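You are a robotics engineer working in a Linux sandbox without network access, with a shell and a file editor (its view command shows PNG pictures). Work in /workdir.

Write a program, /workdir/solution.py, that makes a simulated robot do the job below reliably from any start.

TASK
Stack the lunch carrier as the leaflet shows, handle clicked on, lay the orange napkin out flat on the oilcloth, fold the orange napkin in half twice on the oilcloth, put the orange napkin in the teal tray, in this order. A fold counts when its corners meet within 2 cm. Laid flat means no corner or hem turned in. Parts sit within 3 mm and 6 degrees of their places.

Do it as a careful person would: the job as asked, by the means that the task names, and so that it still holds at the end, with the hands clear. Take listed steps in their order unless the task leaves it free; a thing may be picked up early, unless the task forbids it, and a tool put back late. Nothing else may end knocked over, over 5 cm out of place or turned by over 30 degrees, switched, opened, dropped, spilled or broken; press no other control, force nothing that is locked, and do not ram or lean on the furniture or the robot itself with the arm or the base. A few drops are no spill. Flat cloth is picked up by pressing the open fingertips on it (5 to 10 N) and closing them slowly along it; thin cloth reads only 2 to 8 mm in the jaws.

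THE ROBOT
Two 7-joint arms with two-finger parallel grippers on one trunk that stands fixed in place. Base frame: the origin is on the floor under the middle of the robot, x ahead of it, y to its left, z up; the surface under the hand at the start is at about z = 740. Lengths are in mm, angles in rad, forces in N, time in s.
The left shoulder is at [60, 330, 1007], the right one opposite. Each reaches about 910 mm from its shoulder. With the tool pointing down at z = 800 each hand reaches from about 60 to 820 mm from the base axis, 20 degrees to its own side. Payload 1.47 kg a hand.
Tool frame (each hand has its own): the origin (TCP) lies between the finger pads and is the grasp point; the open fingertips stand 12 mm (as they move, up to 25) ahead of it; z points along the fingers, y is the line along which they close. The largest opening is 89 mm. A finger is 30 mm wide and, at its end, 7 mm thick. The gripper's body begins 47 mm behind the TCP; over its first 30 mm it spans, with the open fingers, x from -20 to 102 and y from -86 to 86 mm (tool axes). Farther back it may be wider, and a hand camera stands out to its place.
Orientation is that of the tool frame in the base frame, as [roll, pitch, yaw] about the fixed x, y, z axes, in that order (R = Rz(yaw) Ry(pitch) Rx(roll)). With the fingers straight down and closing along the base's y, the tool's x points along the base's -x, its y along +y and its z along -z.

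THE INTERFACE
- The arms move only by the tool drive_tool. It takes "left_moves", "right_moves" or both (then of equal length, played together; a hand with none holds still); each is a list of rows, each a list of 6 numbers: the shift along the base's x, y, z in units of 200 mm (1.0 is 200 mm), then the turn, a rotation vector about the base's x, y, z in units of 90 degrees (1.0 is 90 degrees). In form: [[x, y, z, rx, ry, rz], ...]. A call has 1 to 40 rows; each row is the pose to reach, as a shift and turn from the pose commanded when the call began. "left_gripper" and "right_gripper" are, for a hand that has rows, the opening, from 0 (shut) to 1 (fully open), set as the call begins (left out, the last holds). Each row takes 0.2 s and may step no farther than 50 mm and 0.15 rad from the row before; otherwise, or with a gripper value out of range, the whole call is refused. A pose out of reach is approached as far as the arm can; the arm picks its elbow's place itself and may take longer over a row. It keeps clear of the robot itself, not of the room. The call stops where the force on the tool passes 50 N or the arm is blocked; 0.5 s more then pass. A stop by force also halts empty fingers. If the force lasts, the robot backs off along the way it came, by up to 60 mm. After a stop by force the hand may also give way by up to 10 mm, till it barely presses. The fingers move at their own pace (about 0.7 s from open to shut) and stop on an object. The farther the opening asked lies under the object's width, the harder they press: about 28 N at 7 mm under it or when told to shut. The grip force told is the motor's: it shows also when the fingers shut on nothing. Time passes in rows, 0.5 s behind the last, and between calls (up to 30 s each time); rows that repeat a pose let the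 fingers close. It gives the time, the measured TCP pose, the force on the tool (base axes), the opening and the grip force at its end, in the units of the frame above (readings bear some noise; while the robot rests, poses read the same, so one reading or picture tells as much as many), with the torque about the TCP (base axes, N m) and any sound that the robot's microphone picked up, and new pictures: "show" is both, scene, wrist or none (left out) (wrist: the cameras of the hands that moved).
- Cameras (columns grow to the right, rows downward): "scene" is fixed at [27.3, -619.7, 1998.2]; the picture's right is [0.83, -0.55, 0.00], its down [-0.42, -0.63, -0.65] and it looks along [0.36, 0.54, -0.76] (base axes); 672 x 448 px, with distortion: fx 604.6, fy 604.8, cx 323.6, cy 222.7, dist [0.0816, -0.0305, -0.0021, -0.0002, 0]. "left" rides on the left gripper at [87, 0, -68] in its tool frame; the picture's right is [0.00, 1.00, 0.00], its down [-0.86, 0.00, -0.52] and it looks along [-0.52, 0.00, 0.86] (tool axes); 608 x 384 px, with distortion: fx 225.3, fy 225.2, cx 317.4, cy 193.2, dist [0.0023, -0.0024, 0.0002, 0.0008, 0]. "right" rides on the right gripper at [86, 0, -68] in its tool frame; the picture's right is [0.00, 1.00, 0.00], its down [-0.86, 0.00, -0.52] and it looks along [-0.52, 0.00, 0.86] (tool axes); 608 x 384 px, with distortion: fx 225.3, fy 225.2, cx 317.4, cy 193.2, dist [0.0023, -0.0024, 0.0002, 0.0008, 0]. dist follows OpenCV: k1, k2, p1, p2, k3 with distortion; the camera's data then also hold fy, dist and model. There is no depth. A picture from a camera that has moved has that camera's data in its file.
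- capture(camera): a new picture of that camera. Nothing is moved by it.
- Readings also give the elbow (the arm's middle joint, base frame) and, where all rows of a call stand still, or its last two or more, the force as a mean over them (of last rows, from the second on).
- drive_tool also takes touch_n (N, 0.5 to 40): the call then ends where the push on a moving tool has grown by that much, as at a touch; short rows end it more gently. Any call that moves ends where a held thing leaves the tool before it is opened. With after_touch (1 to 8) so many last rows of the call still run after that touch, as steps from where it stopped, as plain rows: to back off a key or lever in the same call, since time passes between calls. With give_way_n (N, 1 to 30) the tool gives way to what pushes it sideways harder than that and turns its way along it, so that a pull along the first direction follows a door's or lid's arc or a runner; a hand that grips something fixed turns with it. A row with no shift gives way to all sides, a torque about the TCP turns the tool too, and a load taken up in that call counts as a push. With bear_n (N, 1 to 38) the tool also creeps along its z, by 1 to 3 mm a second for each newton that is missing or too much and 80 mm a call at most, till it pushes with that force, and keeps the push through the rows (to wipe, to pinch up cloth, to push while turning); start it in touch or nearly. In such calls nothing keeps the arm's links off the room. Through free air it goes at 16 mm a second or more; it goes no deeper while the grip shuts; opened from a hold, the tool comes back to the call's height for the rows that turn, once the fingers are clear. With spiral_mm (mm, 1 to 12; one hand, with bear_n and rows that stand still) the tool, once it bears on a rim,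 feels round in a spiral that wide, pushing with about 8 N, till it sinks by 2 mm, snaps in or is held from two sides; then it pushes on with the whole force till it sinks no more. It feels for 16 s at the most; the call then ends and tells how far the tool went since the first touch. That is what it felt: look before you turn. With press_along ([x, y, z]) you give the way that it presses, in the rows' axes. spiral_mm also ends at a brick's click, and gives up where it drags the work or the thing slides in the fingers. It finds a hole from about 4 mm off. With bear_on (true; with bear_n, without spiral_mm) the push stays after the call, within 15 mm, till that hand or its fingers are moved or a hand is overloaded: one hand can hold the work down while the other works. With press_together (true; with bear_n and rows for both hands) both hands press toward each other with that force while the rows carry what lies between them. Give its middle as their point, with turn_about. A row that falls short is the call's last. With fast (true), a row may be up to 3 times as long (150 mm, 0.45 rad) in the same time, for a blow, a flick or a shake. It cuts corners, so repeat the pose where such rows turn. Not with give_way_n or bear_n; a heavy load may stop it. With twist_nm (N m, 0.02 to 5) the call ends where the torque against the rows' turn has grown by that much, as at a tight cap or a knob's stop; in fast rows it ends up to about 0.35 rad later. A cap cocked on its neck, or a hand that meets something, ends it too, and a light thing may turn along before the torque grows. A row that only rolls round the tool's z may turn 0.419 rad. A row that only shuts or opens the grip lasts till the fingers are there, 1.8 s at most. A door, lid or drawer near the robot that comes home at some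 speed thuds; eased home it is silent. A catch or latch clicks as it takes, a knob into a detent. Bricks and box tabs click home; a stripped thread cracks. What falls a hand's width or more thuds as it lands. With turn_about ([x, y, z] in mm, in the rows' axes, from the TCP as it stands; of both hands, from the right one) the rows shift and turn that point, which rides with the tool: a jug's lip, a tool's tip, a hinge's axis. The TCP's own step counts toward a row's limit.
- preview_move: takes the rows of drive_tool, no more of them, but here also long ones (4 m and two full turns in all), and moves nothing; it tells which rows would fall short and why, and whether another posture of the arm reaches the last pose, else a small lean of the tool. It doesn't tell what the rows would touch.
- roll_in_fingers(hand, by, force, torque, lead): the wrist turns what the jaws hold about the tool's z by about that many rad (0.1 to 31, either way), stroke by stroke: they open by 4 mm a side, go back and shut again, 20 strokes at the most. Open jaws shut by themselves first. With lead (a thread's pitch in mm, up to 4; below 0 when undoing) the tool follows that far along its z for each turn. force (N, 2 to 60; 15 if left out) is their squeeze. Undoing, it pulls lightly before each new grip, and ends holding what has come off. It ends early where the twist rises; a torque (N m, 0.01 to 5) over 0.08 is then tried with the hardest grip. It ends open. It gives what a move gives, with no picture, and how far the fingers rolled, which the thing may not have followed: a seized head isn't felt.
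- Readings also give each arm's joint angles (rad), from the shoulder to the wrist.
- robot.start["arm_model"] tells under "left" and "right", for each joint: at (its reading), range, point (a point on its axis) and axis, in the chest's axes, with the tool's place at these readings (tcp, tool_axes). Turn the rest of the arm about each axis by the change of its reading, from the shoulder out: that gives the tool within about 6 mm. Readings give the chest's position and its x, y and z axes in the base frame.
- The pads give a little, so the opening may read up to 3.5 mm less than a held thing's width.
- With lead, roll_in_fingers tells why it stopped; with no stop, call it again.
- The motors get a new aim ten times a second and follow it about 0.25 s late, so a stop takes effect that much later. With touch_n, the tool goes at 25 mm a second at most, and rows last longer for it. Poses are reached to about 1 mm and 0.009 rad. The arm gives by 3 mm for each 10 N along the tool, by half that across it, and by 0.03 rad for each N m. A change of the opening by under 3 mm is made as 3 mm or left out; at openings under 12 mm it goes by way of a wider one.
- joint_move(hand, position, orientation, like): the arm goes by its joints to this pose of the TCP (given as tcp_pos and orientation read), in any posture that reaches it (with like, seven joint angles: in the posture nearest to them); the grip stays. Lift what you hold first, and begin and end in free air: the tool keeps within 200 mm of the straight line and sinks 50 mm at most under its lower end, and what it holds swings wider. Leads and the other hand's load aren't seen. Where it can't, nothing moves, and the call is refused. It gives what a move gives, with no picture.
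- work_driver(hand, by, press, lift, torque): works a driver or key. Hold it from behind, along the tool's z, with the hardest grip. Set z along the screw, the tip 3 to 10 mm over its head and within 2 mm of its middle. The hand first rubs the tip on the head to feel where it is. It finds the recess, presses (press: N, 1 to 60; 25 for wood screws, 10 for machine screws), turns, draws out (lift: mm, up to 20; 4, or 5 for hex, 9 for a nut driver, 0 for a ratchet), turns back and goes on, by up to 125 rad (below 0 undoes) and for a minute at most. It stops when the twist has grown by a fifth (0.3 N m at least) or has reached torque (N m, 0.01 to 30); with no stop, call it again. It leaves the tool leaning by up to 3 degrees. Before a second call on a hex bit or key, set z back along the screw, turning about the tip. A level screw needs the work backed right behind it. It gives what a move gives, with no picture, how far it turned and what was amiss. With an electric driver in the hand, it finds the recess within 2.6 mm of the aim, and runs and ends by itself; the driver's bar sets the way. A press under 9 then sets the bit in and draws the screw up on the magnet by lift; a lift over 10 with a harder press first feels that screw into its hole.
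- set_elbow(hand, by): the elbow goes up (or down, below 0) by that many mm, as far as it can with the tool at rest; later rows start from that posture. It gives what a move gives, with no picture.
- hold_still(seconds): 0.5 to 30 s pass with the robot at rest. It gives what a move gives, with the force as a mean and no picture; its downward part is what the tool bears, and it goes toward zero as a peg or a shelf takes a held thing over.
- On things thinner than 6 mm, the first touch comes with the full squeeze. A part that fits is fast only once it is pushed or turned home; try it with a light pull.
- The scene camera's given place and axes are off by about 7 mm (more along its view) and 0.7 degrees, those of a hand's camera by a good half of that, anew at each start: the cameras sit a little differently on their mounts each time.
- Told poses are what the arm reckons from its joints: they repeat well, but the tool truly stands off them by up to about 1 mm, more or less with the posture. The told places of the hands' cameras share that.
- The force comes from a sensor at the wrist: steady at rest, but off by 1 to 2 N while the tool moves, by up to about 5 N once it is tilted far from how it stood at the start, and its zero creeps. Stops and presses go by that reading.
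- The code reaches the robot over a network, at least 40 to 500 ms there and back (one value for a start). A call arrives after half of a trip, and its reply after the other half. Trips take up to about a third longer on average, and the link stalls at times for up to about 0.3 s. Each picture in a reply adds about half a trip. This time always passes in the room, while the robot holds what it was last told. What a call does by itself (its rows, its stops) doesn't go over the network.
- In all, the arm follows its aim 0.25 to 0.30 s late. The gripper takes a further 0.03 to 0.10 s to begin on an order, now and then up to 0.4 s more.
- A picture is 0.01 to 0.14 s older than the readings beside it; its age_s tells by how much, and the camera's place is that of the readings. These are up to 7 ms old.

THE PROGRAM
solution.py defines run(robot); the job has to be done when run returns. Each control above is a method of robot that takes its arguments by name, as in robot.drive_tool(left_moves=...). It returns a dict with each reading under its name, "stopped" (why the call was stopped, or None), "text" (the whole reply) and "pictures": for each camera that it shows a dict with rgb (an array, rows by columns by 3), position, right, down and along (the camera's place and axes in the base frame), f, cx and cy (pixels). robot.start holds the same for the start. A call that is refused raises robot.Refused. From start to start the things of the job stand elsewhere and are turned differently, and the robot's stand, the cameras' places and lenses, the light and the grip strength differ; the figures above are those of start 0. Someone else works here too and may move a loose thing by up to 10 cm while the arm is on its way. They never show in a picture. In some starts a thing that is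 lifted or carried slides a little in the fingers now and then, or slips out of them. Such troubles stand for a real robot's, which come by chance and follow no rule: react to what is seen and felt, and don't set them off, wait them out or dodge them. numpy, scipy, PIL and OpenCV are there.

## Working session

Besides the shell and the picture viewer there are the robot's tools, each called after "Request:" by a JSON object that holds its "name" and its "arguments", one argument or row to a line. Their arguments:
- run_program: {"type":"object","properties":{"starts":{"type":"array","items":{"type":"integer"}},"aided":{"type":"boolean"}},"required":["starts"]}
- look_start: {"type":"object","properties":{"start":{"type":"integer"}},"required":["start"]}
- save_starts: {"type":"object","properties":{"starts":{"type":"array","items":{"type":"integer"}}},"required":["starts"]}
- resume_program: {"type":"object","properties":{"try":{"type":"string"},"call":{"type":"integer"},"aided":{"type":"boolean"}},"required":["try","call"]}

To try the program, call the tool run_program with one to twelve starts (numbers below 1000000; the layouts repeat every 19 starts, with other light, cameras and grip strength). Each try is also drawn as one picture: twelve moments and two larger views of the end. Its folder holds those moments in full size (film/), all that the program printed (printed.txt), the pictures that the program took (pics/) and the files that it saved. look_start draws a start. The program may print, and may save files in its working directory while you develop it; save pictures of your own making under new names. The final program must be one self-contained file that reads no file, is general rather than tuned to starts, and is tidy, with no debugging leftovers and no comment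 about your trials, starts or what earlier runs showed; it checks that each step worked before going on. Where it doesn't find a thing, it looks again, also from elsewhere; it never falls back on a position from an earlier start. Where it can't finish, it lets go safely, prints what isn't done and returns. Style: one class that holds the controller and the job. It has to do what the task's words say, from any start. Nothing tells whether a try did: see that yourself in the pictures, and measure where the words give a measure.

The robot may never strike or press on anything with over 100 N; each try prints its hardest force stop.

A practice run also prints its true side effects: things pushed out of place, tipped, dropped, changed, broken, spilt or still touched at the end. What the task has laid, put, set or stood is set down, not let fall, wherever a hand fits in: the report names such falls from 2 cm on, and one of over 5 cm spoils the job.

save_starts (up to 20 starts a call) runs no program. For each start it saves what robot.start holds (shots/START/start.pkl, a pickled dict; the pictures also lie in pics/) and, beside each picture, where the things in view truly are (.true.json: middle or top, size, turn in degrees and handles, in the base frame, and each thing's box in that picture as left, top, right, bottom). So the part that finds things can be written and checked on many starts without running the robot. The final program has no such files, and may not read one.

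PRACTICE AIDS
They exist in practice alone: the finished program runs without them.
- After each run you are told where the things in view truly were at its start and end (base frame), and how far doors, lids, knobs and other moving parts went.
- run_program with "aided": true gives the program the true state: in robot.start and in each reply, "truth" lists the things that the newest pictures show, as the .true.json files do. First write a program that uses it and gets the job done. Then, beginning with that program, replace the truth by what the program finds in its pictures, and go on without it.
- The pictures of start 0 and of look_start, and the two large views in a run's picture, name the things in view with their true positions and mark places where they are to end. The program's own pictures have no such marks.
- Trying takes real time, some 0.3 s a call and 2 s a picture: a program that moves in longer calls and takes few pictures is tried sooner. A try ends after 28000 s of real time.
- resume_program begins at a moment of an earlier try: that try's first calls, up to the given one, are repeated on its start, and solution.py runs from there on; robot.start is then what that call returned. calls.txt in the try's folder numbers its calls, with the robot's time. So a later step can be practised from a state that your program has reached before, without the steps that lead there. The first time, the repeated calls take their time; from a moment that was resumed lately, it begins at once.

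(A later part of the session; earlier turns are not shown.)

Request:
{"name": "run_program", "arguments": {
  "starts": [0,1,3,4,6,8,10,12,13,16,17,18],
  "aided": true
}}

```text
start 0: the program ran to its end; ended at 640 s after 338 calls; force stops 1, the hardest at 50 N; side effects: none; picture: runs/028_start0/film.png
truly, at the start (base frame, mm): lunch carrier middle [547.0, 21.0, 835.0], turned -1.0 degrees; red lunch pot middle [388.0, -11.0, 767.0], turned -90.0 degrees; yellow lunch pot middle [702.0, -30.0, 767.0], turned -90.0 degrees; carrier lid middle [474.0, -176.0, 754.0], turned -88.0 degrees; lunch spoon middle [685.0, -219.0, 746.0], turned 101.0 degrees; carrier handle middle [666.0, -143.0, 755.0], turned -5.0 degrees; orange napkin middle [507.0, 633.0, 763.0], its own corners [[549.0, 615.0, 741.0], [503.0, 523.0, 741.0], [532.0, 637.0, 816.0], [439.0, 764.0, 764.0]], 21% lying open; oilcloth top [540.0, 270.0, 740.0], turned -90.0 degrees; lunch tray top [690.0, 590.0, 744.0], turned -90.0 degrees; white stave middle [568.0, -473.0, 814.0], turned -90.0 degrees; blue stave middle [568.0, -395.0, 814.0], turned -90.0 degrees; red stave middle [614.0, -473.0, 814.0], turned -90.0 degrees; white stave middle [614.0, -395.0, 814.0], turned -90.0 degrees; red stave middle [568.0, -317.0, 814.0], turned -90.0 degrees; tension hoop middle [444.0, -384.0, 748.0], turned -60.0 degrees; blue stave middle [614.0, -317.0, 814.0], turned -90.0 degrees
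truly, at the end (base frame, mm): lunch carrier middle [547.0, 21.0, 835.0], turned -1.0 degrees; red lunch pot middle [388.0, -11.0, 767.0], turned -90.0 degrees; yellow lunch pot middle [702.0, -30.0, 767.0], turned -90.0 degrees; carrier lid middle [474.0, -176.0, 754.0], turned -88.0 degrees; lunch spoon middle [685.0, -219.0, 746.0], turned 101.0 degrees; carrier handle middle [666.0, -143.0, 755.0], turned -5.0 degrees; orange napkin middle [516.0, 296.0, 744.0], its own corners [[623.0, 447.0, 744.0], [642.0, 152.0, 744.0], [357.0, 152.0, 741.0], [413.0, 447.0, 749.0]], 80% lying open; oilcloth top [540.0, 270.0, 740.0], turned -90.0 degrees; lunch tray top [690.0, 590.0, 744.0], turned -90.0 degrees; white stave middle [568.0, -473.0, 814.0], turned -90.0 degrees; blue stave middle [568.0, -395.0, 814.0], turned -90.0 degrees; red stave middle [614.0, -473.0, 814.0], turned -90.0 degrees; tension hoop middle [444.0, -384.0, 748.0], turned -60.0 degrees; red stave middle [568.0, -317.0, 814.0], turned -90.0 degrees; blue stave middle [660.0, -473.0, 814.0], turned -90.0 degrees; drum base middle [544.0, -645.0, 840.0], turned -90.0 degrees

start 1: the program ran to its end; ended at 735 s after 374 calls; force stops 0; side effects: none; picture: runs/028_start1/film.png
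truly, at the start (base frame, mm): lunch carrier middle [545.0, 29.0, 835.0], turned -93.0 degrees; red lunch pot middle [378.0, 47.0, 767.0], turned -92.0 degrees; yellow lunch pot middle [700.0, 17.0, 767.0], turned -92.0 degrees; carrier lid middle [470.0, -132.0, 754.0], turned -90.0 degrees; lunch spoon middle [680.0, -181.0, 746.0], turned 93.0 degrees; carrier handle middle [658.0, -104.0, 755.0], turned -3.0 degrees; orange napkin middle [426.0, 572.0, 770.0], its own corners [[468.0, 579.0, 741.0], [479.0, 473.0, 741.0], [488.0, 542.0, 762.0], [380.0, 664.0, 742.0]], 16% lying open; oilcloth top [540.0, 320.0, 740.0], turned -90.0 degrees; lunch tray top [690.0, 640.0, 744.0], turned -90.0 degrees; white stave middle [568.0, -423.0, 814.0], turned -90.0 degrees; blue stave middle [568.0, -345.0, 814.0], turned -90.0 degrees; red stave middle [614.0, -423.0, 814.0], turned -90.0 degrees; white stave middle [614.0, -345.0, 814.0], turned -90.0 degrees; red stave middle [568.0, -267.0, 814.0], turned -90.0 degrees; blue stave middle [660.0, -423.0, 814.0], turned -90.0 degrees; tension hoop middle [444.0, -333.0, 748.0], turned -60.0 degrees
truly, at the end (base frame, mm): lunch carrier middle [545.0, 29.0, 835.0], turned -93.0 degrees; red lunch pot middle [378.0, 47.0, 767.0], turned -92.0 degrees; yellow lunch pot middle [700.0, 17.0, 767.0], turned -92.0 degrees; carrier lid middle [470.0, -132.0, 754.0], turned -90.0 degrees; lunch spoon middle [680.0, -181.0, 746.0], turned 93.0 degrees; carrier handle middle [658.0, -104.0, 755.0], turned -3.0 degrees; orange napkin middle [515.0, 371.0, 746.0], its own corners [[387.0, 534.0, 741.0], [641.0, 488.0, 741.0], [615.0, 267.0, 748.0], [364.0, 300.0, 752.0]], 73% lying open; oilcloth top [540.0, 320.0, 740.0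], turned -90.0 degrees; lunch tray top [690.0, 640.0, 744.0], turned -90.0 degrees; white stave middle [568.0, -423.0, 814.0], turned -90.0 degrees; blue stave middle [568.0, -345.0, 814.0], turned -90.0 degrees; red stave middle [614.0, -423.0, 814.0], turned -90.0 degrees; tension hoop middle [444.0, -333.0, 748.0], turned -60.0 degrees; drum base middle [544.0, -595.0, 840.0], turned -90.0 degrees; white stave middle [614.0, -345.0, 814.0], turned -90.0 degrees; blue stave middle [660.0, -423.0, 814.0], turned -90.0 degrees

start 3: the program ran to its end; ended at 720 s after 386 calls; force stops 0; side effects: none; picture: runs/028_start3/film.png
truly, at the start (base frame, mm): lunch carrier middle [553.0, 26.0, 835.0], turned -94.0 degrees; red lunch pot middle [391.0, 54.0, 767.0], turned -91.0 degrees; yellow lunch pot middle [702.0, 20.0, 767.0], turned -90.0 degrees; carrier lid middle [470.0, -132.0, 754.0], turned -90.0 degrees; lunch spoon middle [637.0, -163.0, 746.0], turned 90.0 degrees; carrier handle middle [678.0, -116.0, 755.0], turned 4.0 degrees; orange napkin middle [420.0, 675.0, 764.0], its own corners [[457.0, 668.0, 740.0], [424.0, 562.0, 741.0], [458.0, 679.0, 787.0], [386.0, 810.0, 743.0]], 20% lying open; oilcloth top [540.0, 320.0, 740.0], turned -90.0 degrees; lunch tray top [690.0, 640.0, 744.0], turned -90.0 degrees; white stave middle [568.0, -423.0, 814.0], turned -90.0 degrees; blue stave middle [568.0, -345.0, 814.0], turned -90.0 degrees; red stave middle [614.0, -423.0, 814.0], turned -90.0 degrees; white stave middle [614.0, -345.0, 814.0], turned -90.0 degrees; red stave middle [568.0, -267.0, 814.0], turned -90.0 degrees; blue stave middle [660.0, -423.0, 814.0], turned -90.0 degrees; tension hoop middle [444.0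, -333.0, 748.0], turned -60.0 degrees
truly, at the end (base frame, mm): lunch carrier middle [552.0, 25.0, 835.0], turned -95.0 degrees; red lunch pot middle [391.0, 54.0, 767.0], turned -91.0 degrees; yellow lunch pot middle [702.0, 20.0, 767.0], turned -90.0 degrees; carrier lid middle [470.0, -132.0, 754.0], turned -90.0 degrees; lunch spoon middle [637.0, -163.0, 746.0], turned 90.0 degrees; carrier handle middle [678.0, -116.0, 755.0], turned 4.0 degrees; orange napkin middle [498.0, 356.0, 742.0], its own corners [[360.0, 517.0, 742.0], [358.0, 253.0, 741.0], [636.0, 213.0, 741.0], [649.0, 481.0, 741.0]], 89% lying open; oilcloth top [540.0, 320.0, 740.0], turned -90.0 degrees; lunch tray top [690.0, 640.0, 744.0], turned -90.0 degrees; white stave middle [568.0, -423.0, 814.0], turned -90.0 degrees; blue stave middle [568.0, -345.0, 814.0], turned -90.0 degrees; red stave middle [614.0, -423.0, 814.0], turned -90.0 degrees; tension hoop middle [444.0, -333.0, 748.0], turned -60.0 degrees; drum base middle [544.0, -595.0, 840.0], turned -90.0 degrees; white stave middle [614.0, -345.0, 814.0], turned -90.0 degrees; blue stave middle [660.0, -423.0, 814.0], turned -90.0 degrees

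start 4: the program ran to its end; ended at 591 s after 312 calls; force stops 2, the hardest at 50 N; side effects: none; picture: runs/028_start4/film.png
truly, at the start (base frame, mm): lunch carrier middle [547.0, 31.0, 835.0], turned -96.0 degrees; red lunch pot middle [376.0, 29.0, 767.0], turned -92.0 degrees; yellow lunch pot middle [702.0, 20.0, 767.0], turned -90.0 degrees; carrier lid middle [470.0, -132.0, 754.0], turned -90.0 degrees; lunch spoon middle [673.0, -181.0, 746.0], turned 102.0 degrees; carrier handle middle [659.0, -102.0, 755.0], turned 8.0 degrees; orange napkin middle [486.0, 619.0, 764.0], its own corners [[518.0, 609.0, 741.0], [483.0, 515.0, 741.0], [524.0, 585.0, 763.0], [422.0, 743.0, 743.0]], 20% lying open; oilcloth top [540.0, 320.0, 740.0], turned -90.0 degrees; lunch tray top [690.0, 640.0, 744.0], turned -90.0 degrees; white stave middle [568.0, -423.0, 814.0], turned -90.0 degrees; blue stave middle [568.0, -345.0, 814.0], turned -90.0 degrees; red stave middle [614.0, -423.0, 814.0], turned -90.0 degrees; white stave middle [614.0, -345.0, 814.0], turned -90.0 degrees; red stave middle [568.0, -267.0, 814.0], turned -90.0 degrees; blue stave middle [660.0, -423.0, 814.0], turned -90.0 degrees; tension hoop middle [444.0, -333.0, 748.0], turned -60.0 degrees
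truly, at the end (base frame, mm): lunch carrier middle [547.0, 31.0, 835.0], turned -96.0 degrees; red lunch pot middle [376.0, 29.0, 767.0], turned -92.0 degrees; yellow lunch pot middle [702.0, 20.0, 767.0], turned -90.0 degrees; carrier lid middle [470.0, -132.0, 754.0], turned -90.0 degrees; lunch spoon middle [673.0, -181.0, 746.0], turned 102.0 degrees; carrier handle middle [659.0, -102.0, 755.0], turned 8.0 degrees; orange napkin middle [492.0, 337.0, 743.0], its own corners [[637.0, 473.0, 741.0], [630.0, 198.0, 743.0], [366.0, 219.0, 743.0], [377.0, 492.0, 741.0]], 81% lying open; oilcloth top [540.0, 320.0, 740.0], turned -90.0 degrees; lunch tray top [690.0, 640.0, 744.0], turned -90.0 degrees; white stave middle [568.0, -423.0, 814.0], turned -90.0 degrees; blue stave middle [568.0, -345.0, 814.0], turned -90.0 degrees; red stave middle [614.0, -423.0, 814.0], turned -90.0 degrees; tension hoop middle [444.0, -333.0, 748.0], turned -60.0 degrees; drum base middle [544.0, -595.0, 840.0], turned -90.0 degrees; white stave middle [614.0, -345.0, 814.0], turned -90.0 degrees; blue stave middle [660.0, -423.0, 814.0], turned -90.0 degrees

start 6: the program ran to its end; ended at 594 s after 353 calls; force stops 0; side effects: none; picture: runs/028_start6/film.png
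truly, at the start (base frame, mm): lunch carrier middle [548.0, -13.0, 835.0], turned -88.0 degrees; red lunch pot middle [391.0, -13.0, 767.0], turned -91.0 degrees; yellow lunch pot middle [700.0, -21.0, 767.0], turned -85.0 degrees; carrier lid middle [385.0, -178.0, 754.0], turned -93.0 degrees; lunch spoon middle [677.0, -214.0, 746.0], turned 94.0 degrees; carrier handle middle [663.0, -146.0, 755.0], turned 8.0 degrees; orange napkin middle [472.0, 577.0, 762.0], its own corners [[507.0, 579.0, 741.0], [477.0, 460.0, 741.0], [522.0, 566.0, 766.0], [403.0, 708.0, 754.0]], 20% lying open; oilcloth top [540.0, 270.0, 740.0], turned -90.0 degrees; lunch tray top [690.0, 590.0, 744.0], turned -90.0 degrees; red stave middle [568.0, -317.0, 814.0], turned -90.0 degrees; blue stave middle [614.0, -317.0, 814.0], turned -90.0 degrees
truly, at the end (base frame, mm): lunch carrier middle [548.0, -13.0, 835.0], turned -88.0 degrees; red lunch pot middle [391.0, -13.0, 767.0], turned -91.0 degrees; yellow lunch pot middle [700.0, -21.0, 767.0], turned -85.0 degrees; carrier lid middle [385.0, -178.0, 754.0], turned -93.0 degrees; lunch spoon middle [677.0, -214.0, 746.0], turned 94.0 degrees; carrier handle middle [663.0, -146.0, 755.0], turned 8.0 degrees; orange napkin middle [494.0, 297.0, 745.0], its own corners [[586.0, 152.0, 741.0], [617.0, 423.0, 743.0], [358.0, 452.0, 741.0], [403.0, 165.0, 742.0]], 72% lying open; oilcloth top [540.0, 270.0, 740.0], turned -90.0 degrees; lunch tray top [690.0, 590.0, 744.0], turned -90.0 degrees; white stave middle [568.0, -473.0, 814.0], turned -90.0 degrees; blue stave middle [568.0, -395.0, 814.0], turned -90.0 degrees; tension hoop middle [444.0, -383.0, 748.0], turned -60.0 degrees; white stave middle [614.0, -395.0, 814.0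], turned -90.0 degrees; red stave middle [568.0, -317.0, 814.0], turned -90.0 degrees; blue stave middle [614.0, -317.0, 814.0], turned -90.0 degrees; red stave middle [660.0, -395.0, 814.0], turned -90.0 degrees

start 8: the program ran to its end; ended at 666 s after 365 calls; force stops 0; side effects: none; picture: runs/028_start8/film.png
truly, at the start (base frame, mm): lunch carrier middle [598.0, -80.0, 835.0], turned -90.0 degrees; red lunch pot middle [438.0, -41.0, 767.0], turned -100.0 degrees; yellow lunch pot middle [746.0, -82.0, 767.0], turned -87.0 degrees; carrier lid middle [520.0, -232.0, 754.0], turned -90.0 degrees; lunch spoon middle [756.0, -267.0, 746.0], turned 91.0 degrees; carrier handle middle [741.0, -201.0, 755.0], turned 4.0 degrees; orange napkin middle [519.0, 525.0, 762.0], its own corners [[570.0, 533.0, 740.0], [561.0, 433.0, 741.0], [574.0, 520.0, 788.0], [448.0, 609.0, 754.0]], 18% lying open; oilcloth top [590.0, 220.0, 740.0], turned -90.0 degrees; lunch tray top [740.0, 540.0, 744.0], turned -90.0 degrees; white stave middle [618.0, -523.0, 814.0], turned -90.0 degrees; blue stave middle [618.0, -445.0, 814.0], turned -90.0 degrees; tension hoop middle [494.0, -433.0, 748.0], turned -60.0 degrees; red stave middle [618.0, -367.0, 814.0], turned -90.0 degrees; red stave middle [664.0, -523.0, 814.0], turned -90.0 degrees; white stave middle [664.0, -445.0, 814.0], turned -90.0 degrees; blue stave middle [664.0, -367.0, 814.0], turned -90.0 degrees
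truly, at the end (base frame, mm): lunch carrier middle [598.0, -80.0, 835.0], turned -90.0 degrees; red lunch pot middle [438.0, -41.0, 767.0], turned -100.0 degrees; yellow lunch pot middle [746.0, -82.0, 767.0], turned -87.0 degrees; carrier lid middle [520.0, -232.0, 754.0], turned -90.0 degrees; lunch spoon middle [756.0, -267.0, 746.0], turned 91.0 degrees; carrier handle middle [741.0, -201.0, 755.0], turned 4.0 degrees; orange napkin middle [558.0, 176.0, 745.0], its own corners [[712.0, 329.0, 741.0], [632.0, 54.0, 741.0], [417.0, 66.0, 741.0], [403.0, 305.0, 749.0]], 82% lying open; oilcloth top [590.0, 220.0, 740.0], turned -90.0 degrees; lunch tray top [740.0, 540.0, 744.0], turned -90.0 degrees; tension hoop middle [494.0, -433.0, 748.0], turned -60.0 degrees; red stave middle [618.0, -367.0, 814.0], turned -90.0 degrees; white stave middle [664.0, -445.0, 814.0], turned -90.0 degrees; blue stave middle [664.0, -367.0, 814.0], turned -90.0 degrees; red stave middle [710.0, -445.0, 814.0], turned -90.0 degrees; stave board middle [665.0, -445.0, 750.0], turned -90.0 degrees; white stave middle [710.0, -367.0, 814.0], turned -90.0 degrees

start 10: the program ran to its end; ended at 267 s after 195 calls; force stops 0; side effects: none; picture: runs/028_start10/film.png
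truly, at the start (base frame, mm): lunch carrier middle [556.0, 26.0, 835.0], turned -88.0 degrees; red lunch pot middle [402.0, 69.0, 767.0], turned -87.0 degrees; yellow lunch pot middle [702.0, 20.0, 767.0], turned -90.0 degrees; carrier lid middle [396.0, -104.0, 754.0], turned -73.0 degrees; lunch spoon middle [614.0, -163.0, 746.0], turned 90.0 degrees; carrier handle middle [681.0, -115.0, 755.0], turned -2.0 degrees; orange napkin middle [492.0, 638.0, 766.0], its own corners [[521.0, 633.0, 741.0], [471.0, 529.0, 741.0], [523.0, 592.0, 764.0], [468.0, 768.0, 777.0]], 18% lying open; oilcloth top [540.0, 320.0, 740.0], turned -90.0 degrees; lunch tray top [690.0, 640.0, 744.0], turned -90.0 degrees; white stave middle [568.0, -423.0, 814.0], turned -90.0 degrees; blue stave middle [568.0, -345.0, 814.0], turned -90.0 degrees; red stave middle [614.0, -423.0, 814.0], turned -90.0 degrees; white stave middle [614.0, -345.0, 814.0], turned -90.0 degrees; red stave middle [568.0, -267.0, 814.0], turned -90.0 degrees; blue stave middle [660.0, -423.0, 814.0], turned -90.0 degrees; tension hoop middle [444.0, -333.0, 748.0], turned -60.0 degrees
truly, at the end (base frame, mm): lunch carrier middle [556.0, 26.0, 835.0], turned -88.0 degrees; red lunch pot middle [402.0, 69.0, 767.0], turned -87.0 degrees; yellow lunch pot middle [702.0, 20.0, 767.0], turned -90.0 degrees; carrier lid middle [396.0, -104.0, 754.0], turned -73.0 degrees; lunch spoon middle [614.0, -163.0, 746.0], turned 90.0 degrees; carrier handle middle [681.0, -115.0, 755.0], turned -2.0 degrees; orange napkin middle [492.0, 638.0, 766.0], its own corners [[521.0, 633.0, 741.0], [471.0, 529.0, 741.0], [523.0, 592.0, 764.0], [468.0, 768.0, 777.0]], 18% lying open; oilcloth top [540.0, 320.0, 740.0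], turned -90.0 degrees; lunch tray top [690.0, 640.0, 744.0], turned -90.0 degrees; white stave middle [568.0, -423.0, 814.0], turned -90.0 degrees; blue stave middle [568.0, -345.0, 814.0], turned -90.0 degrees; tension hoop middle [444.0, -333.0, 748.0], turned -60.0 degrees; drum base middle [544.0, -595.0, 840.0], turned -90.0 degrees; white stave middle [614.0, -345.0, 814.0], turned -90.0 degrees; red stave middle [568.0, -267.0, 814.0], turned -90.0 degrees; red stave middle [660.0, -345.0, 814.0], turned -90.0 degrees
FAIL the napkin wasn't found

start 12: the program ran to its end; ended at 765 s after 353 calls; force stops 0; side effects: none; picture: runs/028_start12/film.png
truly, at the start (base frame, mm): lunch carrier middle [551.0, 23.0, 835.0], turned 91.0 degrees; red lunch pot middle [391.0, 30.0, 767.0], turned -99.0 degrees; yellow lunch pot middle [702.0, 20.0, 767.0], turned -90.0 degrees; carrier lid middle [470.0, -132.0, 754.0], turned -90.0 degrees; lunch spoon middle [699.0, -185.0, 746.0], turned 99.0 degrees; carrier handle middle [621.0, -107.0, 749.0], turned -9.0 degrees; orange napkin middle [457.0, 603.0, 759.0], its own corners [[503.0, 614.0, 741.0], [500.0, 485.0, 741.0], [505.0, 627.0, 769.0], [373.0, 722.0, 754.0]], 21% lying open; oilcloth top [540.0, 320.0, 740.0], turned -90.0 degrees; lunch tray top [690.0, 640.0, 744.0], turned -90.0 degrees; red stave middle [568.0, -267.0, 814.0], turned -90.0 degrees; blue stave middle [614.0, -267.0, 814.0], turned -90.0 degrees; white stave middle [660.0, -267.0, 814.0], turned -90.0 degrees
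truly, at the end (base frame, mm): lunch carrier middle [555.0, 12.0, 835.0], turned 91.0 degrees; red lunch pot middle [391.0, 30.0, 767.0], turned -99.0 degrees; yellow lunch pot middle [702.0, 20.0, 767.0], turned -90.0 degrees; carrier lid middle [470.0, -132.0, 754.0], turned -90.0 degrees; lunch spoon middle [699.0, -185.0, 746.0], turned 99.0 degrees; carrier handle middle [621.0, -107.0, 749.0], turned -9.0 degrees; orange napkin middle [521.0, 339.0, 743.0], its own corners [[376.0, 194.0, 741.0], [382.0, 496.0, 745.0], [661.0, 490.0, 741.0], [646.0, 194.0, 741.0]], 88% lying open; oilcloth top [540.0, 320.0, 740.0], turned -90.0 degrees; lunch tray top [690.0, 640.0, 744.0], turned -90.0 degrees; white stave middle [568.0, -423.0, 814.0], turned -90.0 degrees; blue stave middle [568.0, -345.0, 814.0], turned -90.0 degrees; tension hoop middle [444.0, -334.0, 748.0], turned -60.0 degrees; drum base middle [544.0, -595.0, 840.0], turned -90.0 degrees; white stave middle [614.0, -345.0, 814.0], turned -90.0 degrees; red stave middle [568.0, -267.0, 814.0], turned -90.0 degrees; stave board middle [615.0, -345.0, 750.0], turned -90.0 degrees

start 13: the program ran to its end; ended at 655 s after 304 calls; force stops 3, the hardest at 59 N; side effects: none; picture: runs/028_start13/film.png
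truly, at the start (base frame, mm): lunch carrier middle [549.0, 4.0, 835.0], turned -94.0 degrees; red lunch pot middle [385.0, -23.0, 767.0], turned -93.0 degrees; yellow lunch pot middle [701.0, -44.0, 767.0], turned -90.0 degrees; carrier lid middle [470.0, -182.0, 754.0], turned -90.0 degrees; lunch spoon middle [637.0, -213.0, 746.0], turned 90.0 degrees; carrier handle middle [658.0, -164.0, 749.0], turned -175.0 degrees; orange napkin middle [442.0, 609.0, 764.0], its own corners [[485.0, 614.0, 740.0], [445.0, 507.0, 741.0], [464.0, 603.0, 799.0], [395.0, 708.0, 743.0]], 19% lying open; oilcloth top [540.0, 270.0, 740.0], turned -90.0 degrees; lunch tray top [690.0, 590.0, 744.0], turned -90.0 degrees; teal tray middle [690.0, 590.0, 755.0], turned -90.0 degrees
truly, at the end (base frame, mm): lunch carrier middle [549.0, 4.0, 835.0], turned -94.0 degrees; red lunch pot middle [385.0, -23.0, 767.0], turned -93.0 degrees; yellow lunch pot middle [701.0, -44.0, 767.0], turned -90.0 degrees; carrier lid middle [470.0, -182.0, 754.0], turned -90.0 degrees; lunch spoon middle [637.0, -213.0, 746.0], turned 90.0 degrees; carrier handle middle [658.0, -164.0, 749.0], turned -175.0 degrees; orange napkin middle [494.0, 301.0, 743.0], its own corners [[373.0, 144.0, 742.0], [387.0, 450.0, 741.0], [640.0, 453.0, 743.0], [640.0, 151.0, 744.0]], 83% lying open; oilcloth top [540.0, 270.0, 740.0], turned -90.0 degrees; lunch tray top [690.0, 590.0, 744.0], turned -90.0 degrees; white stave middle [568.0, -473.0, 814.0], turned -90.0 degrees; blue stave middle [568.0, -395.0, 814.0], turned -90.0 degrees; tension hoop middle [444.0, -383.0, 748.0], turned -60.0 degrees; red stave middle [568.0, -317.0, 814.0], turned -90.0 degrees; blue stave middle [660.0, -473.0, 814.0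], turned -90.0 degrees; drum base middle [544.0, -645.0, 840.0], turned -90.0 degrees; stave board middle [615.0, -395.0, 750.0], turned -90.0 degrees

start 16: the program ran to its end; ended at 666 s after 379 calls; force stops 0; side effects: none; picture: runs/028_start16/film.png
truly, at the start (base frame, mm): lunch carrier middle [555.0, -4.0, 835.0], turned 92.0 degrees; red lunch pot middle [381.0, -71.0, 767.0], turned -93.0 degrees; yellow lunch pot middle [702.0, -80.0, 767.0], turned -90.0 degrees; carrier lid middle [482.0, -228.0, 754.0], turned -93.0 degrees; lunch spoon middle [655.0, -247.0, 746.0], turned 93.0 degrees; carrier handle middle [681.0, -189.0, 755.0], turned -4.0 degrees; orange napkin middle [445.0, 478.0, 768.0], its own corners [[483.0, 483.0, 740.0], [475.0, 366.0, 741.0], [501.0, 477.0, 758.0], [398.0, 584.0, 754.0]], 18% lying open; oilcloth top [540.0, 220.0, 740.0], turned -90.0 degrees; lunch tray top [690.0, 540.0, 744.0], turned -90.0 degrees
truly, at the end (base frame, mm): lunch carrier middle [555.0, -4.0, 835.0], turned 92.0 degrees; red lunch pot middle [381.0, -71.0, 767.0], turned -93.0 degrees; yellow lunch pot middle [702.0, -80.0, 767.0], turned -90.0 degrees; carrier lid middle [482.0, -228.0, 754.0], turned -93.0 degrees; lunch spoon middle [655.0, -247.0, 746.0], turned 93.0 degrees; carrier handle middle [681.0, -189.0, 755.0], turned -4.0 degrees; orange napkin middle [408.0, 285.0, 746.0], its own corners [[573.0, 239.0, 743.0], [364.0, 132.0, 741.0], [459.0, 298.0, 741.0], [434.0, 456.0, 757.0]], 59% lying open; oilcloth top [540.0, 220.0, 740.0], turned -90.0 degrees; lunch tray top [690.0, 540.0, 744.0], turned -90.0 degrees; blue stave middle [568.0, -445.0, 814.0], turned -90.0 degrees; white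 stave middle [568.0, -523.0, 814.0], turned -90.0 degrees; red stave middle [568.0, -367.0, 814.0], turned -90.0 degrees; tension hoop middle [444.0, -434.0, 748.0], turned -60.0 degrees; white stave middle [614.0, -445.0, 814.0], turned -90.0 degrees; red stave middle [614.0, -523.0, 814.0], turned -90.0 degrees; red stave middle [660.0, -445.0, 814.0], turned -90.0 degrees

start 17: the program ran to its end; ended at 717 s after 341 calls; force stops 0; side effects: none; picture: runs/028_start17/film.png
truly, at the start (base frame, mm): lunch carrier middle [548.0, -30.0, 835.0], turned -90.0 degrees; red lunch pot middle [389.0, -2.0, 767.0], turned -97.0 degrees; yellow lunch pot middle [697.0, -9.0, 767.0], turned -89.0 degrees; carrier lid middle [470.0, -182.0, 754.0], turned -90.0 degrees; lunch spoon middle [637.0, -213.0, 746.0], turned 90.0 degrees; carrier handle middle [630.0, -146.0, 749.0], turned 175.0 degrees; orange napkin middle [491.0, 612.0, 763.0], its own corners [[542.0, 596.0, 745.0], [505.0, 504.0, 741.0], [467.0, 588.0, 794.0], [411.0, 747.0, 754.0]], 25% lying open; oilcloth top [540.0, 270.0, 740.0], turned -90.0 degrees; lunch tray top [690.0, 590.0, 744.0], turned -90.0 degrees; white stave middle [568.0, -473.0, 814.0], turned -90.0 degrees; red stave middle [614.0, -473.0, 814.0], turned -90.0 degrees; blue stave middle [568.0, -395.0, 814.0], turned -90.0 degrees; blue stave middle [660.0, -473.0, 814.0], turned -90.0 degrees; white stave middle [614.0, -395.0, 814.0], turned -90.0 degrees; red stave middle [660.0, -395.0, 814.0], turned -90.0 degrees; red stave middle [568.0, -317.0, 814.0], turned -90.0 degrees
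truly, at the end (base frame, mm): lunch carrier middle [548.0, -30.0, 835.0], turned -90.0 degrees; red lunch pot middle [389.0, -2.0, 767.0], turned -97.0 degrees; yellow lunch pot middle [697.0, -9.0, 767.0], turned -89.0 degrees; carrier lid middle [470.0, -182.0, 754.0], turned -90.0 degrees; lunch spoon middle [637.0, -213.0, 746.0], turned 90.0 degrees; carrier handle middle [630.0, -146.0, 749.0], turned 175.0 degrees; orange napkin middle [487.0, 297.0, 743.0], its own corners [[356.0, 148.0, 742.0], [644.0, 151.0, 741.0], [623.0, 453.0, 756.0], [343.0, 437.0, 741.0]], 90% lying open; oilcloth top [540.0, 270.0, 740.0], turned -90.0 degrees; lunch tray top [690.0, 590.0, 744.0], turned -90.0 degrees; white stave middle [568.0, -473.0, 814.0], turned -90.0 degrees; blue stave middle [568.0, -395.0, 814.0], turned -90.0 degrees; red stave middle [614.0, -473.0, 814.0], turned -90.0 degrees; tension hoop middle [444.0, -384.0, 748.0], turned -60.0 degrees; white stave middle [614.0, -395.0, 814.0], turned -90.0 degrees; red stave middle [568.0, -317.0, 814.0], turned -90.0 degrees; blue stave middle [660.0, -473.0, 814.0], turned -90.0 degrees

start 18: the program ran to its end; ended at 686 s after 373 calls; force stops 0; side effects: none; picture: runs/028_start18/film.png
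truly, at the start (base frame, mm): lunch carrier middle [553.0, 35.0, 835.0], turned -86.0 degrees; red lunch pot middle [384.0, 33.0, 767.0], turned 97.0 degrees; yellow lunch pot middle [702.0, 20.0, 767.0], turned -90.0 degrees; carrier lid middle [470.0, -132.0, 754.0], turned -90.0 degrees; lunch spoon middle [687.0, -188.0, 746.0], turned 90.0 degrees; carrier handle middle [676.0, -97.0, 755.0], turned 2.0 degrees; orange napkin middle [471.0, 622.0, 762.0], its own corners [[508.0, 606.0, 740.0], [462.0, 505.0, 741.0], [526.0, 584.0, 764.0], [439.0, 769.0, 769.0]], 20% lying open; oilcloth top [540.0, 320.0, 740.0], turned -90.0 degrees; lunch tray top [690.0, 640.0, 744.0], turned -90.0 degrees; white stave middle [568.0, -423.0, 814.0], turned -90.0 degrees; blue stave middle [568.0, -345.0, 814.0], turned -90.0 degrees; red stave middle [614.0, -423.0, 814.0], turned -90.0 degrees; white stave middle [614.0, -345.0, 814.0], turned -90.0 degrees; red stave middle [568.0, -267.0, 814.0], turned -90.0 degrees; tension hoop middle [444.0, -334.0, 748.0], turned -60.0 degrees; blue stave middle [660.0, -423.0, 814.0], turned -90.0 degrees
truly, at the end (base frame, mm): lunch carrier middle [553.0, 35.0, 835.0], turned -86.0 degrees; red lunch pot middle [384.0, 33.0, 767.0], turned 97.0 degrees; yellow lunch pot middle [702.0, 20.0, 767.0], turned -90.0 degrees; carrier lid middle [470.0, -132.0, 754.0], turned -90.0 degrees; lunch spoon middle [687.0, -188.0, 746.0], turned 90.0 degrees; carrier handle middle [676.0, -97.0, 755.0], turned 2.0 degrees; orange napkin middle [510.0, 348.0, 743.0], its own corners [[376.0, 188.0, 741.0], [660.0, 203.0, 741.0], [649.0, 514.0, 741.0], [359.0, 465.0, 742.0]], 91% lying open; oilcloth top [540.0, 320.0, 740.0], turned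 -90.0 degrees; lunch tray top [690.0, 640.0, 744.0], turned -90.0 degrees; white stave middle [568.0, -423.0, 814.0], turned -90.0 degrees; blue stave middle [568.0, -345.0, 814.0], turned -90.0 degrees; tension hoop middle [444.0, -334.0, 748.0], turned -60.0 degrees; drum base middle [544.0, -595.0, 840.0], turned -90.0 degrees; white stave middle [614.0, -345.0, 814.0], turned -90.0 degrees; red stave middle [568.0, -267.0, 814.0], turned -90.0 degrees; red stave middle [660.0, -345.0, 814.0], turned -90.0 degrees
```

```bash
cd /workdir; for k in 0 1 3 4 6 8 12 13 16 17 18; do echo "== $k"; grep -h "REC\|REFUSED" runs/028_start$k/log.txt | sed -e 's/REC //' -e 's/ | / |/g' -e 's/, /,/g' -e 's/|open //' -e 's/top 7//; s/sides //; s/shot //' | cut -c1-150 | sed -e "s/the \(left\|right\) hand didn't get a good hold of the napkin/miss/" -e 's/^\[[0-9]*\] //'; done
```

```text
== 0
0 D - |single | l1.9/0 0.5 75 [112,250,137,267] |9
1 G - |pair 296 | r1.9/0 l1.9/0 0.43 74 [131,241,272,273] |10
2 F + |hem 249/0.6 25,25 90,90 c1 | r6.5/0 l1.9/0 0.53 82 [192,306,210,198] |11
3 E + |hem 307/1.0 25,25 45,45 c2 | !the right arm was stopped: stopped in row 23 (left hand): th 0.53 82 [192,306,210,198] |13
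4 B - |hem 310/1.0 25,25 0,0 c2 | r4.9/20 l1.9/0 0.92 57 [291,309,281,299] |14
5 C + |hem 287/0.9 25,25 0,0 c2 | r4.2/0 l1.9/0 0.88 68 [289,271,307,286] |15
6 C - |hem 309/0.9 25,25 0,0 c2 | r1.9/0 l2.3/0 0.9 70 [311,281,295,271] |16
7 D - |hem 310/0.9 25,25 45,45 c2 | r1.9/10 l1.1/0 !miss 0.87 69 [277,282,294,272] |17
8 G - |hem 272/1.0 42,25 90,90 c2 | r1.9/35 l1.9/0 0.64 72 [211,271,237,217] |18
9 E - |hem 207/0.9 25,25 45,45 c1 | r1.5/10 !miss 0.64 71 [197,270,240,207] |19
10 F - |pair 205 | r2.3/5 l1.9/0 0.48 66 [290,147,148,212] |20
11 B + |hem 289/0.9 25,25 0,0 c1 | r1.9/10 l2.3/0 0.8 69 [295,285,300,210] |21
== 1
0 D - |single | l4.0/0 0.41 80 [272,54,239,94] |9
1 C - |pair 199 | r7.2/0 l1.6/0 0.27 70 [272,53,133,141] |10
2 F - |pair 210 | r2.0/0 l4.4/0 0.33 66 [217,96,172,132] |12
3 G - |pair 262 | r2.4/0 l2.4/0 0.34 67 [240,176,231,161] |14
4 B - |pair 281 | r2.8/0 l0.0/0 !miss 0.34 69 [236,159,220,157] |16
5 E - |pair 259 | r0.0/0 !miss 0.34 71 [239,158,216,160] |17
6 G - |pair 257 | r0.0/0 !miss 0.34 72 [239,161,213,160] |18
7 D - |pair 254 | r1.6/0 l5.2/0 0.48 68 [210,255,203,286] |19
8 E - |pair 308 | r12.4/0 l2.0/0 0.42 64 [204,233,178,268] |21
9 C - |pair 292 | r3.2/0 l2.0/0 0.34 64 [210,215,178,230] |23
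10 F - |pair 313 | r2.8/0 l2.0/0 0.39 70 [211,238,175,233] |24
11 B + |hem 210/0.7 25,25 0,0 c1 | r8.8/10 l2.0/0 0.73 72 [258,222,253,235] |25
== 3
0 G - |single | l2.0/0 0.54 78 [221,260,76,232] |9
1 C + |hem 241/0.9 25,25 45,0 c1 | r2.0/10 l2.0/0 0.89 64 [285,314,242,285] |10
2 F - |hem 312/0.9 25,25 0,90 c2 | r1.6/0 l2.0/0 0.81 69 [298,277,242,305] |11
3 D - |hem 278/1.0 42,25 45,45 c1 | r1.6/30 l1.2/0 !miss 0.79 69 [292,278,248,286] |12
4 E + |hem 194/1.0 25,25 45,45 c0 | r2.0/0 l6.0/15 0.69 76 [244,290,142,248] |13
5 B - |pair 253 | r2.0/0 l2.4/0 0.63 69 [137,234,215,153] |14
6 C - |pair 242 | r2.0/0 l2.0/0 0.53 75 [264,221,250,119] |16
7 E + |hem 282/0.3 25,25 45,45 c1 | r6.8/15 l9.2/0 0.71 72 [276,170,243,252] |17
8 B - |pair 250 | r2.0/25 l1.6/0 0.6 66 [225,180,254,258] |18
9 F + |hem 218/0.3 25,25 90,90 c1 | r7.2/0 l2.0/0 0.76 67 [251,228,220,278] |20
10 G - |hem 280/0.8 25,25 0,0 c2 | r2.0/0 l2.0/0 0.92 66 [276,266,293,306] |21
11 D + |hem 298/0.9 25,25 90,45 c2 | r4.0/30 l2.4/0 0.89 58 [264,280,268,291] |22
== 4
0 D - |single | l8.0/0 0.3 84 [224,107,225,85] |9
1 E - |pair 183 | r7.5/0 l6.8/0 0.3 74 [235,39,289,124] |10
2 G - |pair 232 | r6.8/0 l2.5/0 0.41 87 [249,45,240,179] |12
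3 F - |pair 208 | r6.0/0 l2.0/0 0.43 83 [275,74,211,175] |13
4 C - |pair 210 | r2.8/0 l2.0/0 0.54 66 [298,63,253,154] |14
5 B + |hem 301/0.5 25,25 0,0 c1 | r2.5/0 l2.0/0 0.89 59 [296,265,305,301] |16
6 E + |hem 311/1.0 25,25 45,45 c2 | r0.0/0 !miss 0.88 59 [297,257,301,301] |17
7 F + |hem 300/1.0 25,25 0,45 c2 | !the right arm was stopped: stopped in row 24 (right hand): t 0.88 59 [297,257,301,301] |18
8 D + |hem 299/1.0 25,25 0,45 c2 | !the right arm was stopped: stopped in row 24 (right hand): t 0.88 59 [297,257,301,301] |19
9 B - |hem 309/1.0 25,42 0,0 c2 | r2.0/0 l5.5/0 0.82 66 [310,247,272,257] |20
10 G - |hem 315/1.0 42,42 90,90 c2 | r1.5/30 !miss 0.82 66 [295,256,272,270] |21
11 C - |hem 299/1.0 25,42 90,45 c2 | r2.0/25 l1.2/0 !miss 0.81 66 [275,264,273,260] |22
== 6
0 D - |single | l9.7/0 0.5 72 [111,249,133,247] |9
1 B + |hem 296/0.3 25,25 45,0 c0 | r5.2/0 l2.1/0 0.67 67 [93,315,273,246] |10
2 G - |hem 315/1.0 25,25 90,90 c2 | r2.1/0 l6.3/0 0.9 60 [296,305,270,306] |11
3 F + |hem 306/0.7 25,25 90,90 c2 | r8.0/15 l2.1/0 0.95 55 [302,312,310,281] |13
4 E + |hem 311/1.0 25,25 45,45 c2 | r0.0/0 !miss 0.94 54 [302,302,299,291] |15
5 C - |hem 298/1.0 25,25 0,0 c2 | r2.1/0 l2.1/0 0.98 50 [304,307,312,307] |17
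6 D - |hem 310/1.0 25,25 45,45 c2 | r1.3/0 !miss 0.97 51 [304,294,301,306] |19
7 B + |hem 303/1.0 25,25 0,0 c2 | r2.1/0 l2.3/0 0.85 66 [311,277,300,255] |20
8 C - |hem 309/1.0 25,25 0,0 c2 | r2.1/0 l2.1/0 0.95 56 [310,307,311,283] |21
9 G + |hem 307/1.0 25,25 90,90 c2 | r2.1/0 l2.1/0 0.97 53 [299,310,306,303] |23
10 F - |hem 308/1.0 25,25 90,90 c2 | r2.1/35 l2.1/0 0.76 77 [289,262,285,202] |25
11 E - |hem 232/0.5 25,25 45,45 c2 | r2.1/0 l0.0/0 !miss 0.72 77 [272,260,290,183] |26
== 8
0 C - |single | l2.0/0 0.56 76 [213,157,214,161] |9
1 D + |hem 216/0.7 25,25 90,45 c1 | r6.1/40 l2.0/0 0.72 69 [299,108,300,250] |10
2 F - |hem 271/0.7 25,25 0,90 c2 | r10.5/0 l2.0/0 0.75 69 [263,163,290,218] |12
3 E - |hem 286/0.9 25,42 45,45 c1 | r1.7/10 l2.0/0 0.9 61 [273,282,311,292] |13
4 G + |hem 318/1.0 25,25 90,90 c2 | r7.1/10 l2.0/0 0.93 55 [309,307,274,289] |14
5 B - |hem 309/1.0 25,25 0,0 c2 | r2.0/0 l2.4/0 0.83 59 [300,281,304,228] |15
6 F + |hem 306/1.0 25,25 90,90 c2 | r1.7/15 l2.0/0 0.92 56 [308,303,276,294] |16
7 D + |hem 311/0.9 25,25 45,45 c2 | r1.7/0 l2.0/0 !the napkin couldn't be laid down as planned 0.81 63 [285,291,292,204] |17
8 B + |hem 225/0.7 25,25 0,0 c1 | r1.4/0 !miss 0.8 63 [264,293,291,221] |19
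9 E + |hem 191/1.0 25,25 45,45 c1 | r1.7/10 l2.0/15 0.61 64 [306,243,273,61] |20
10 C - |hem 263/0.9 25,25 0,0 c2 | r6.1/0 l2.0/0 0.68 66 [280,222,253,120] |21
11 G - |hem 252/0.8 25,25 0,0 c1 | r2.0/20 l2.0/10 0.82 71 [286,215,239,310] |22
== 12
0 B - |single | l5.2/0 0.41 85 [224,171,205,125] |9
1 G - |pair 252 | r2.2/0 l2.2/0 0.62 66 [291,202,223,292] |10
2 D - |hem 266/0.7 25,25 45,45 c1 | r2.2/0 l0.0/0 !miss 0.6 66 [280,191,223,273] |12
3 C + |hem 246/0.8 25,25 45,0 c1 | r1.9/0 l1.9/0 0.94 58 [298,292,301,297] |13
4 F - |hem 305/1.0 25,25 0,90 c2 | r1.9/0 l1.9/0 0.88 60 [300,278,287,285] |15
5 E - |hem 294/0.8 25,25 45,45 c2 | r1.1/0 !miss 0.88 60 [300,267,283,285] |16
6 C + |hem 298/0.9 25,25 45,0 c2 | r1.9/25 l1.9/0 0.92 55 [306,280,305,291] |17
7 F + |hem 282/1.0 25,25 90,90 c2 | r1.9/0 l1.5/0 !miss 0.9 58 [298,237,305,310] |18
8 G - |hem 309/0.7 25,25 0,90 c2 | r1.9/0 l1.9/0 0.95 53 [307,282,303,313] |20
9 E + |hem 286/1.0 25,25 90,45 c2 | r1.9/0 l1.9/0 0.94 59 [295,284,301,312] |21
10 B + |hem 300/1.0 25,25 0,0 c2 | r1.9/0 l1.9/0 0.89 58 [309,279,295,278] |23
11 D + |hem 313/1.0 25,25 45,45 c2 | r1.1/0 !miss 0.88 58 [302,279,296,270] |24
== 13
0 F - |single | l2.0/0 0.37 82 [260,105,188,197] |9
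1 E - |pair 290 | r6.9/0 l1.3/0 !miss 0.37 80 [254,94,186,183] |10
2 B - |pair 275 | r3.3/0 l2.0/0 0.38 79 [200,198,187,164] |11
3 C - |hem 204/0.7 25,25 45,0 c0 | r2.3/0 l0.7/0 !miss 0.4 77 [198,193,182,162] |12
4 D - |pair 289 | r2.3/0 l2.0/0 0.42 75 [252,239,224,162] |13
5 G + |hem 249/0.8 25,25 90,90 c1 | r5.9/0 l2.3/0 0.65 85 [310,239,191,238] |14
6 C + |hem 311/1.0 25,25 0,45 c2 | !the right arm was stopped: stopped in row 25 (left hand): th 0.65 85 [310,239,191,238] |16
7 D + |hem 308/1.0 25,25 45,45 c2 | !the right arm was stopped: stopped in row 25 (left hand): th 0.65 85 [310,239,191,238] |17
8 E + |hem 308/1.0 25,25 45,45 c2 | !the right arm was stopped: stopped in row 25 (left hand): th 0.65 85 [310,239,191,238] |18
9 G - |hem 311/1.0 42,25 90,90 c2 | r2.0/25 l5.3/0 0.6 79 [255,214,296,191] |19
10 F + |hem 297/1.0 25,25 90,90 c2 | r2.0/25 l2.0/0 0.91 56 [301,295,276,300] |20
11 B - |hem 302/0.9 25,25 0,0 c2 | r2.0/0 l2.0/0 0.83 65 [306,253,302,267] |21
== 16
0 E - |pair 143 | r6.5/40 l2.9/0 0.25 97 [88,77,241,209] |9
1 C - |pair 192 | r4.3/0 l4.3/0 0.29 85 [181,110,254,199] |11
2 D - |pair 252 | r2.0/0 l11.5/0 0.48 76 [265,262,225,266] |13
3 G + |hem 230/1.0 25,25 90,90 c1 | r3.6/0 l2.0/0 0.69 72 [203,255,228,263] |14
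4 F - |hem 287/0.7 25,25 90,90 c2 | r2.0/30 l2.0/0 0.64 83 [277,257,184,227] |15
5 B - |hem 207/0.2 25,25 0,0 c1 | r2.9/10 l2.0/0 0.59 78 [296,232,279,102] |16
6 G + |hem 274/0.8 42,25 90,90 c1 | r2.0/20 l2.0/0 0.85 73 [290,287,266,249] |17
7 D + |hem 299/1.0 25,25 45,45 c2 | r1.3/0 !miss 0.82 72 [275,287,265,233] |19
8 F - |hem 288/1.0 25,25 90,90 c2 | r1.6/20 l2.0/0 0.61 70 [194,250,213,262] |20
9 C + |hem 219/0.3 25,25 45,0 c1 | r2.9/5 l2.9/0 0.5 83 [148,235,145,254] |21
10 B - |pair 214 | r2.0/40 l2.3/0 0.61 72 [248,207,159,262] |22
11 E - |hem 251/0.9 25,25 45,45 c2 | r2.0/0 l1.3/0 !miss 0.59 72 [234,191,160,258] |24
== 17
0 C - |single | l2.0/0 0.59 70 [93,211,122,235] |9
1 F - |hem 215/1.0 25,25 0,0 c1 | r2.0/20 l2.3/25 0.75 74 [294,184,223,301] |11
2 G - |hem 287/0.9 25,25 90,90 c2 | r2.0/15 l2.0/0 0.71 72 [298,249,273,183] |12
3 E - |hem 234/1.0 25,25 45,45 c2 | r1.6/15 l2.0/0 0.68 82 [233,239,205,220] |13
4 D - |hem 218/0.9 25,25 45,45 c1 | r0.7/0 !miss 0.67 82 [221,239,205,216] |14
5 B + |hem 204/0.7 25,25 0,0 c1 | r2.0/10 l1.6/5 0.84 68 [283,232,292,302] |15
6 D + |hem 304/0.9 25,25 45,45 c2 | r1.3/0 !miss 0.82 66 [273,232,292,295] |16
7 B - |hem 302/0.9 25,25 0,0 c2 | r2.0/0 l2.0/0 0.86 62 [288,286,250,301] |17
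8 G - |hem 300/1.0 25,42 90,0 c2 | r6.8/25 l2.0/0 !the napkin couldn't be laid down as planned 0.86 63 [302,277,292,268] |18
9 F + |hem 300/0.5 25,25 90,90 c2 | r4.0/5 l2.0/0 0.88 61 [295,262,276,307] |21
10 C - |hem 311/1.0 25,25 0,0 c2 | r2.0/0 l2.0/0 0.92 56 [300,304,277,306] |22
11 E - |hem 300/1.0 25,25 45,45 c2 | r0.0/0 !miss 0.9 56 [288,303,280,289] |23
== 18
0 C - |single | l4.3/0 0.51 70 [117,163,204,184] |9
1 B - |pair 245 | r8.4/0 l1.9/0 0.6 77 [299,229,159,297] |10
2 E - |hem 315/0.7 42,25 45,45 c1 | r1.9/0 l0.0/0 !miss 0.56 77 [289,228,142,267] |11
3 F + |hem 281/0.8 25,25 90,90 c2 | r2.4/0 l1.9/0 0.87 66 [306,303,283,251] |12
4 D + |hem 306/1.0 25,25 45,45 c2 | r1.6/0 l1.9/0 !the napkin couldn't be laid down as planned 0.87 78 [296,286,227,305] |13
5 G + |hem 243/0.9 25,25 90,90 c2 | r1.9/0 l1.9/0 0.86 61 [298,304,241,297] |15
6 B - |hem 303/1.0 25,25 0,0 c2 | r1.9/0 l1.9/0 0.85 58 [305,274,304,247] |16
7 G + |hem 306/1.0 25,25 90,90 c2 | r1.9/25 l2.4/0 0.95 56 [311,311,281,304] |17
8 E - |hem 314/1.0 25,25 45,45 c2 | r1.9/0 l1.6/0 0.89 71 [307,295,305,259] |19
9 D - |hem 292/0.9 25,25 45,45 c2 | r1.9/0 l0.0/0 !miss 0.85 71 [292,270,286,263] |20
10 C + |hem 272/0.7 25,25 90,0 c2 | r1.9/0 l1.9/0 0.94 58 [288,287,304,304] |21
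11 F - |hem 315/1.0 25,25 0,90 c2 | r1.9/0 l4.9/0 0.91 59 [284,311,294,277] |23
```

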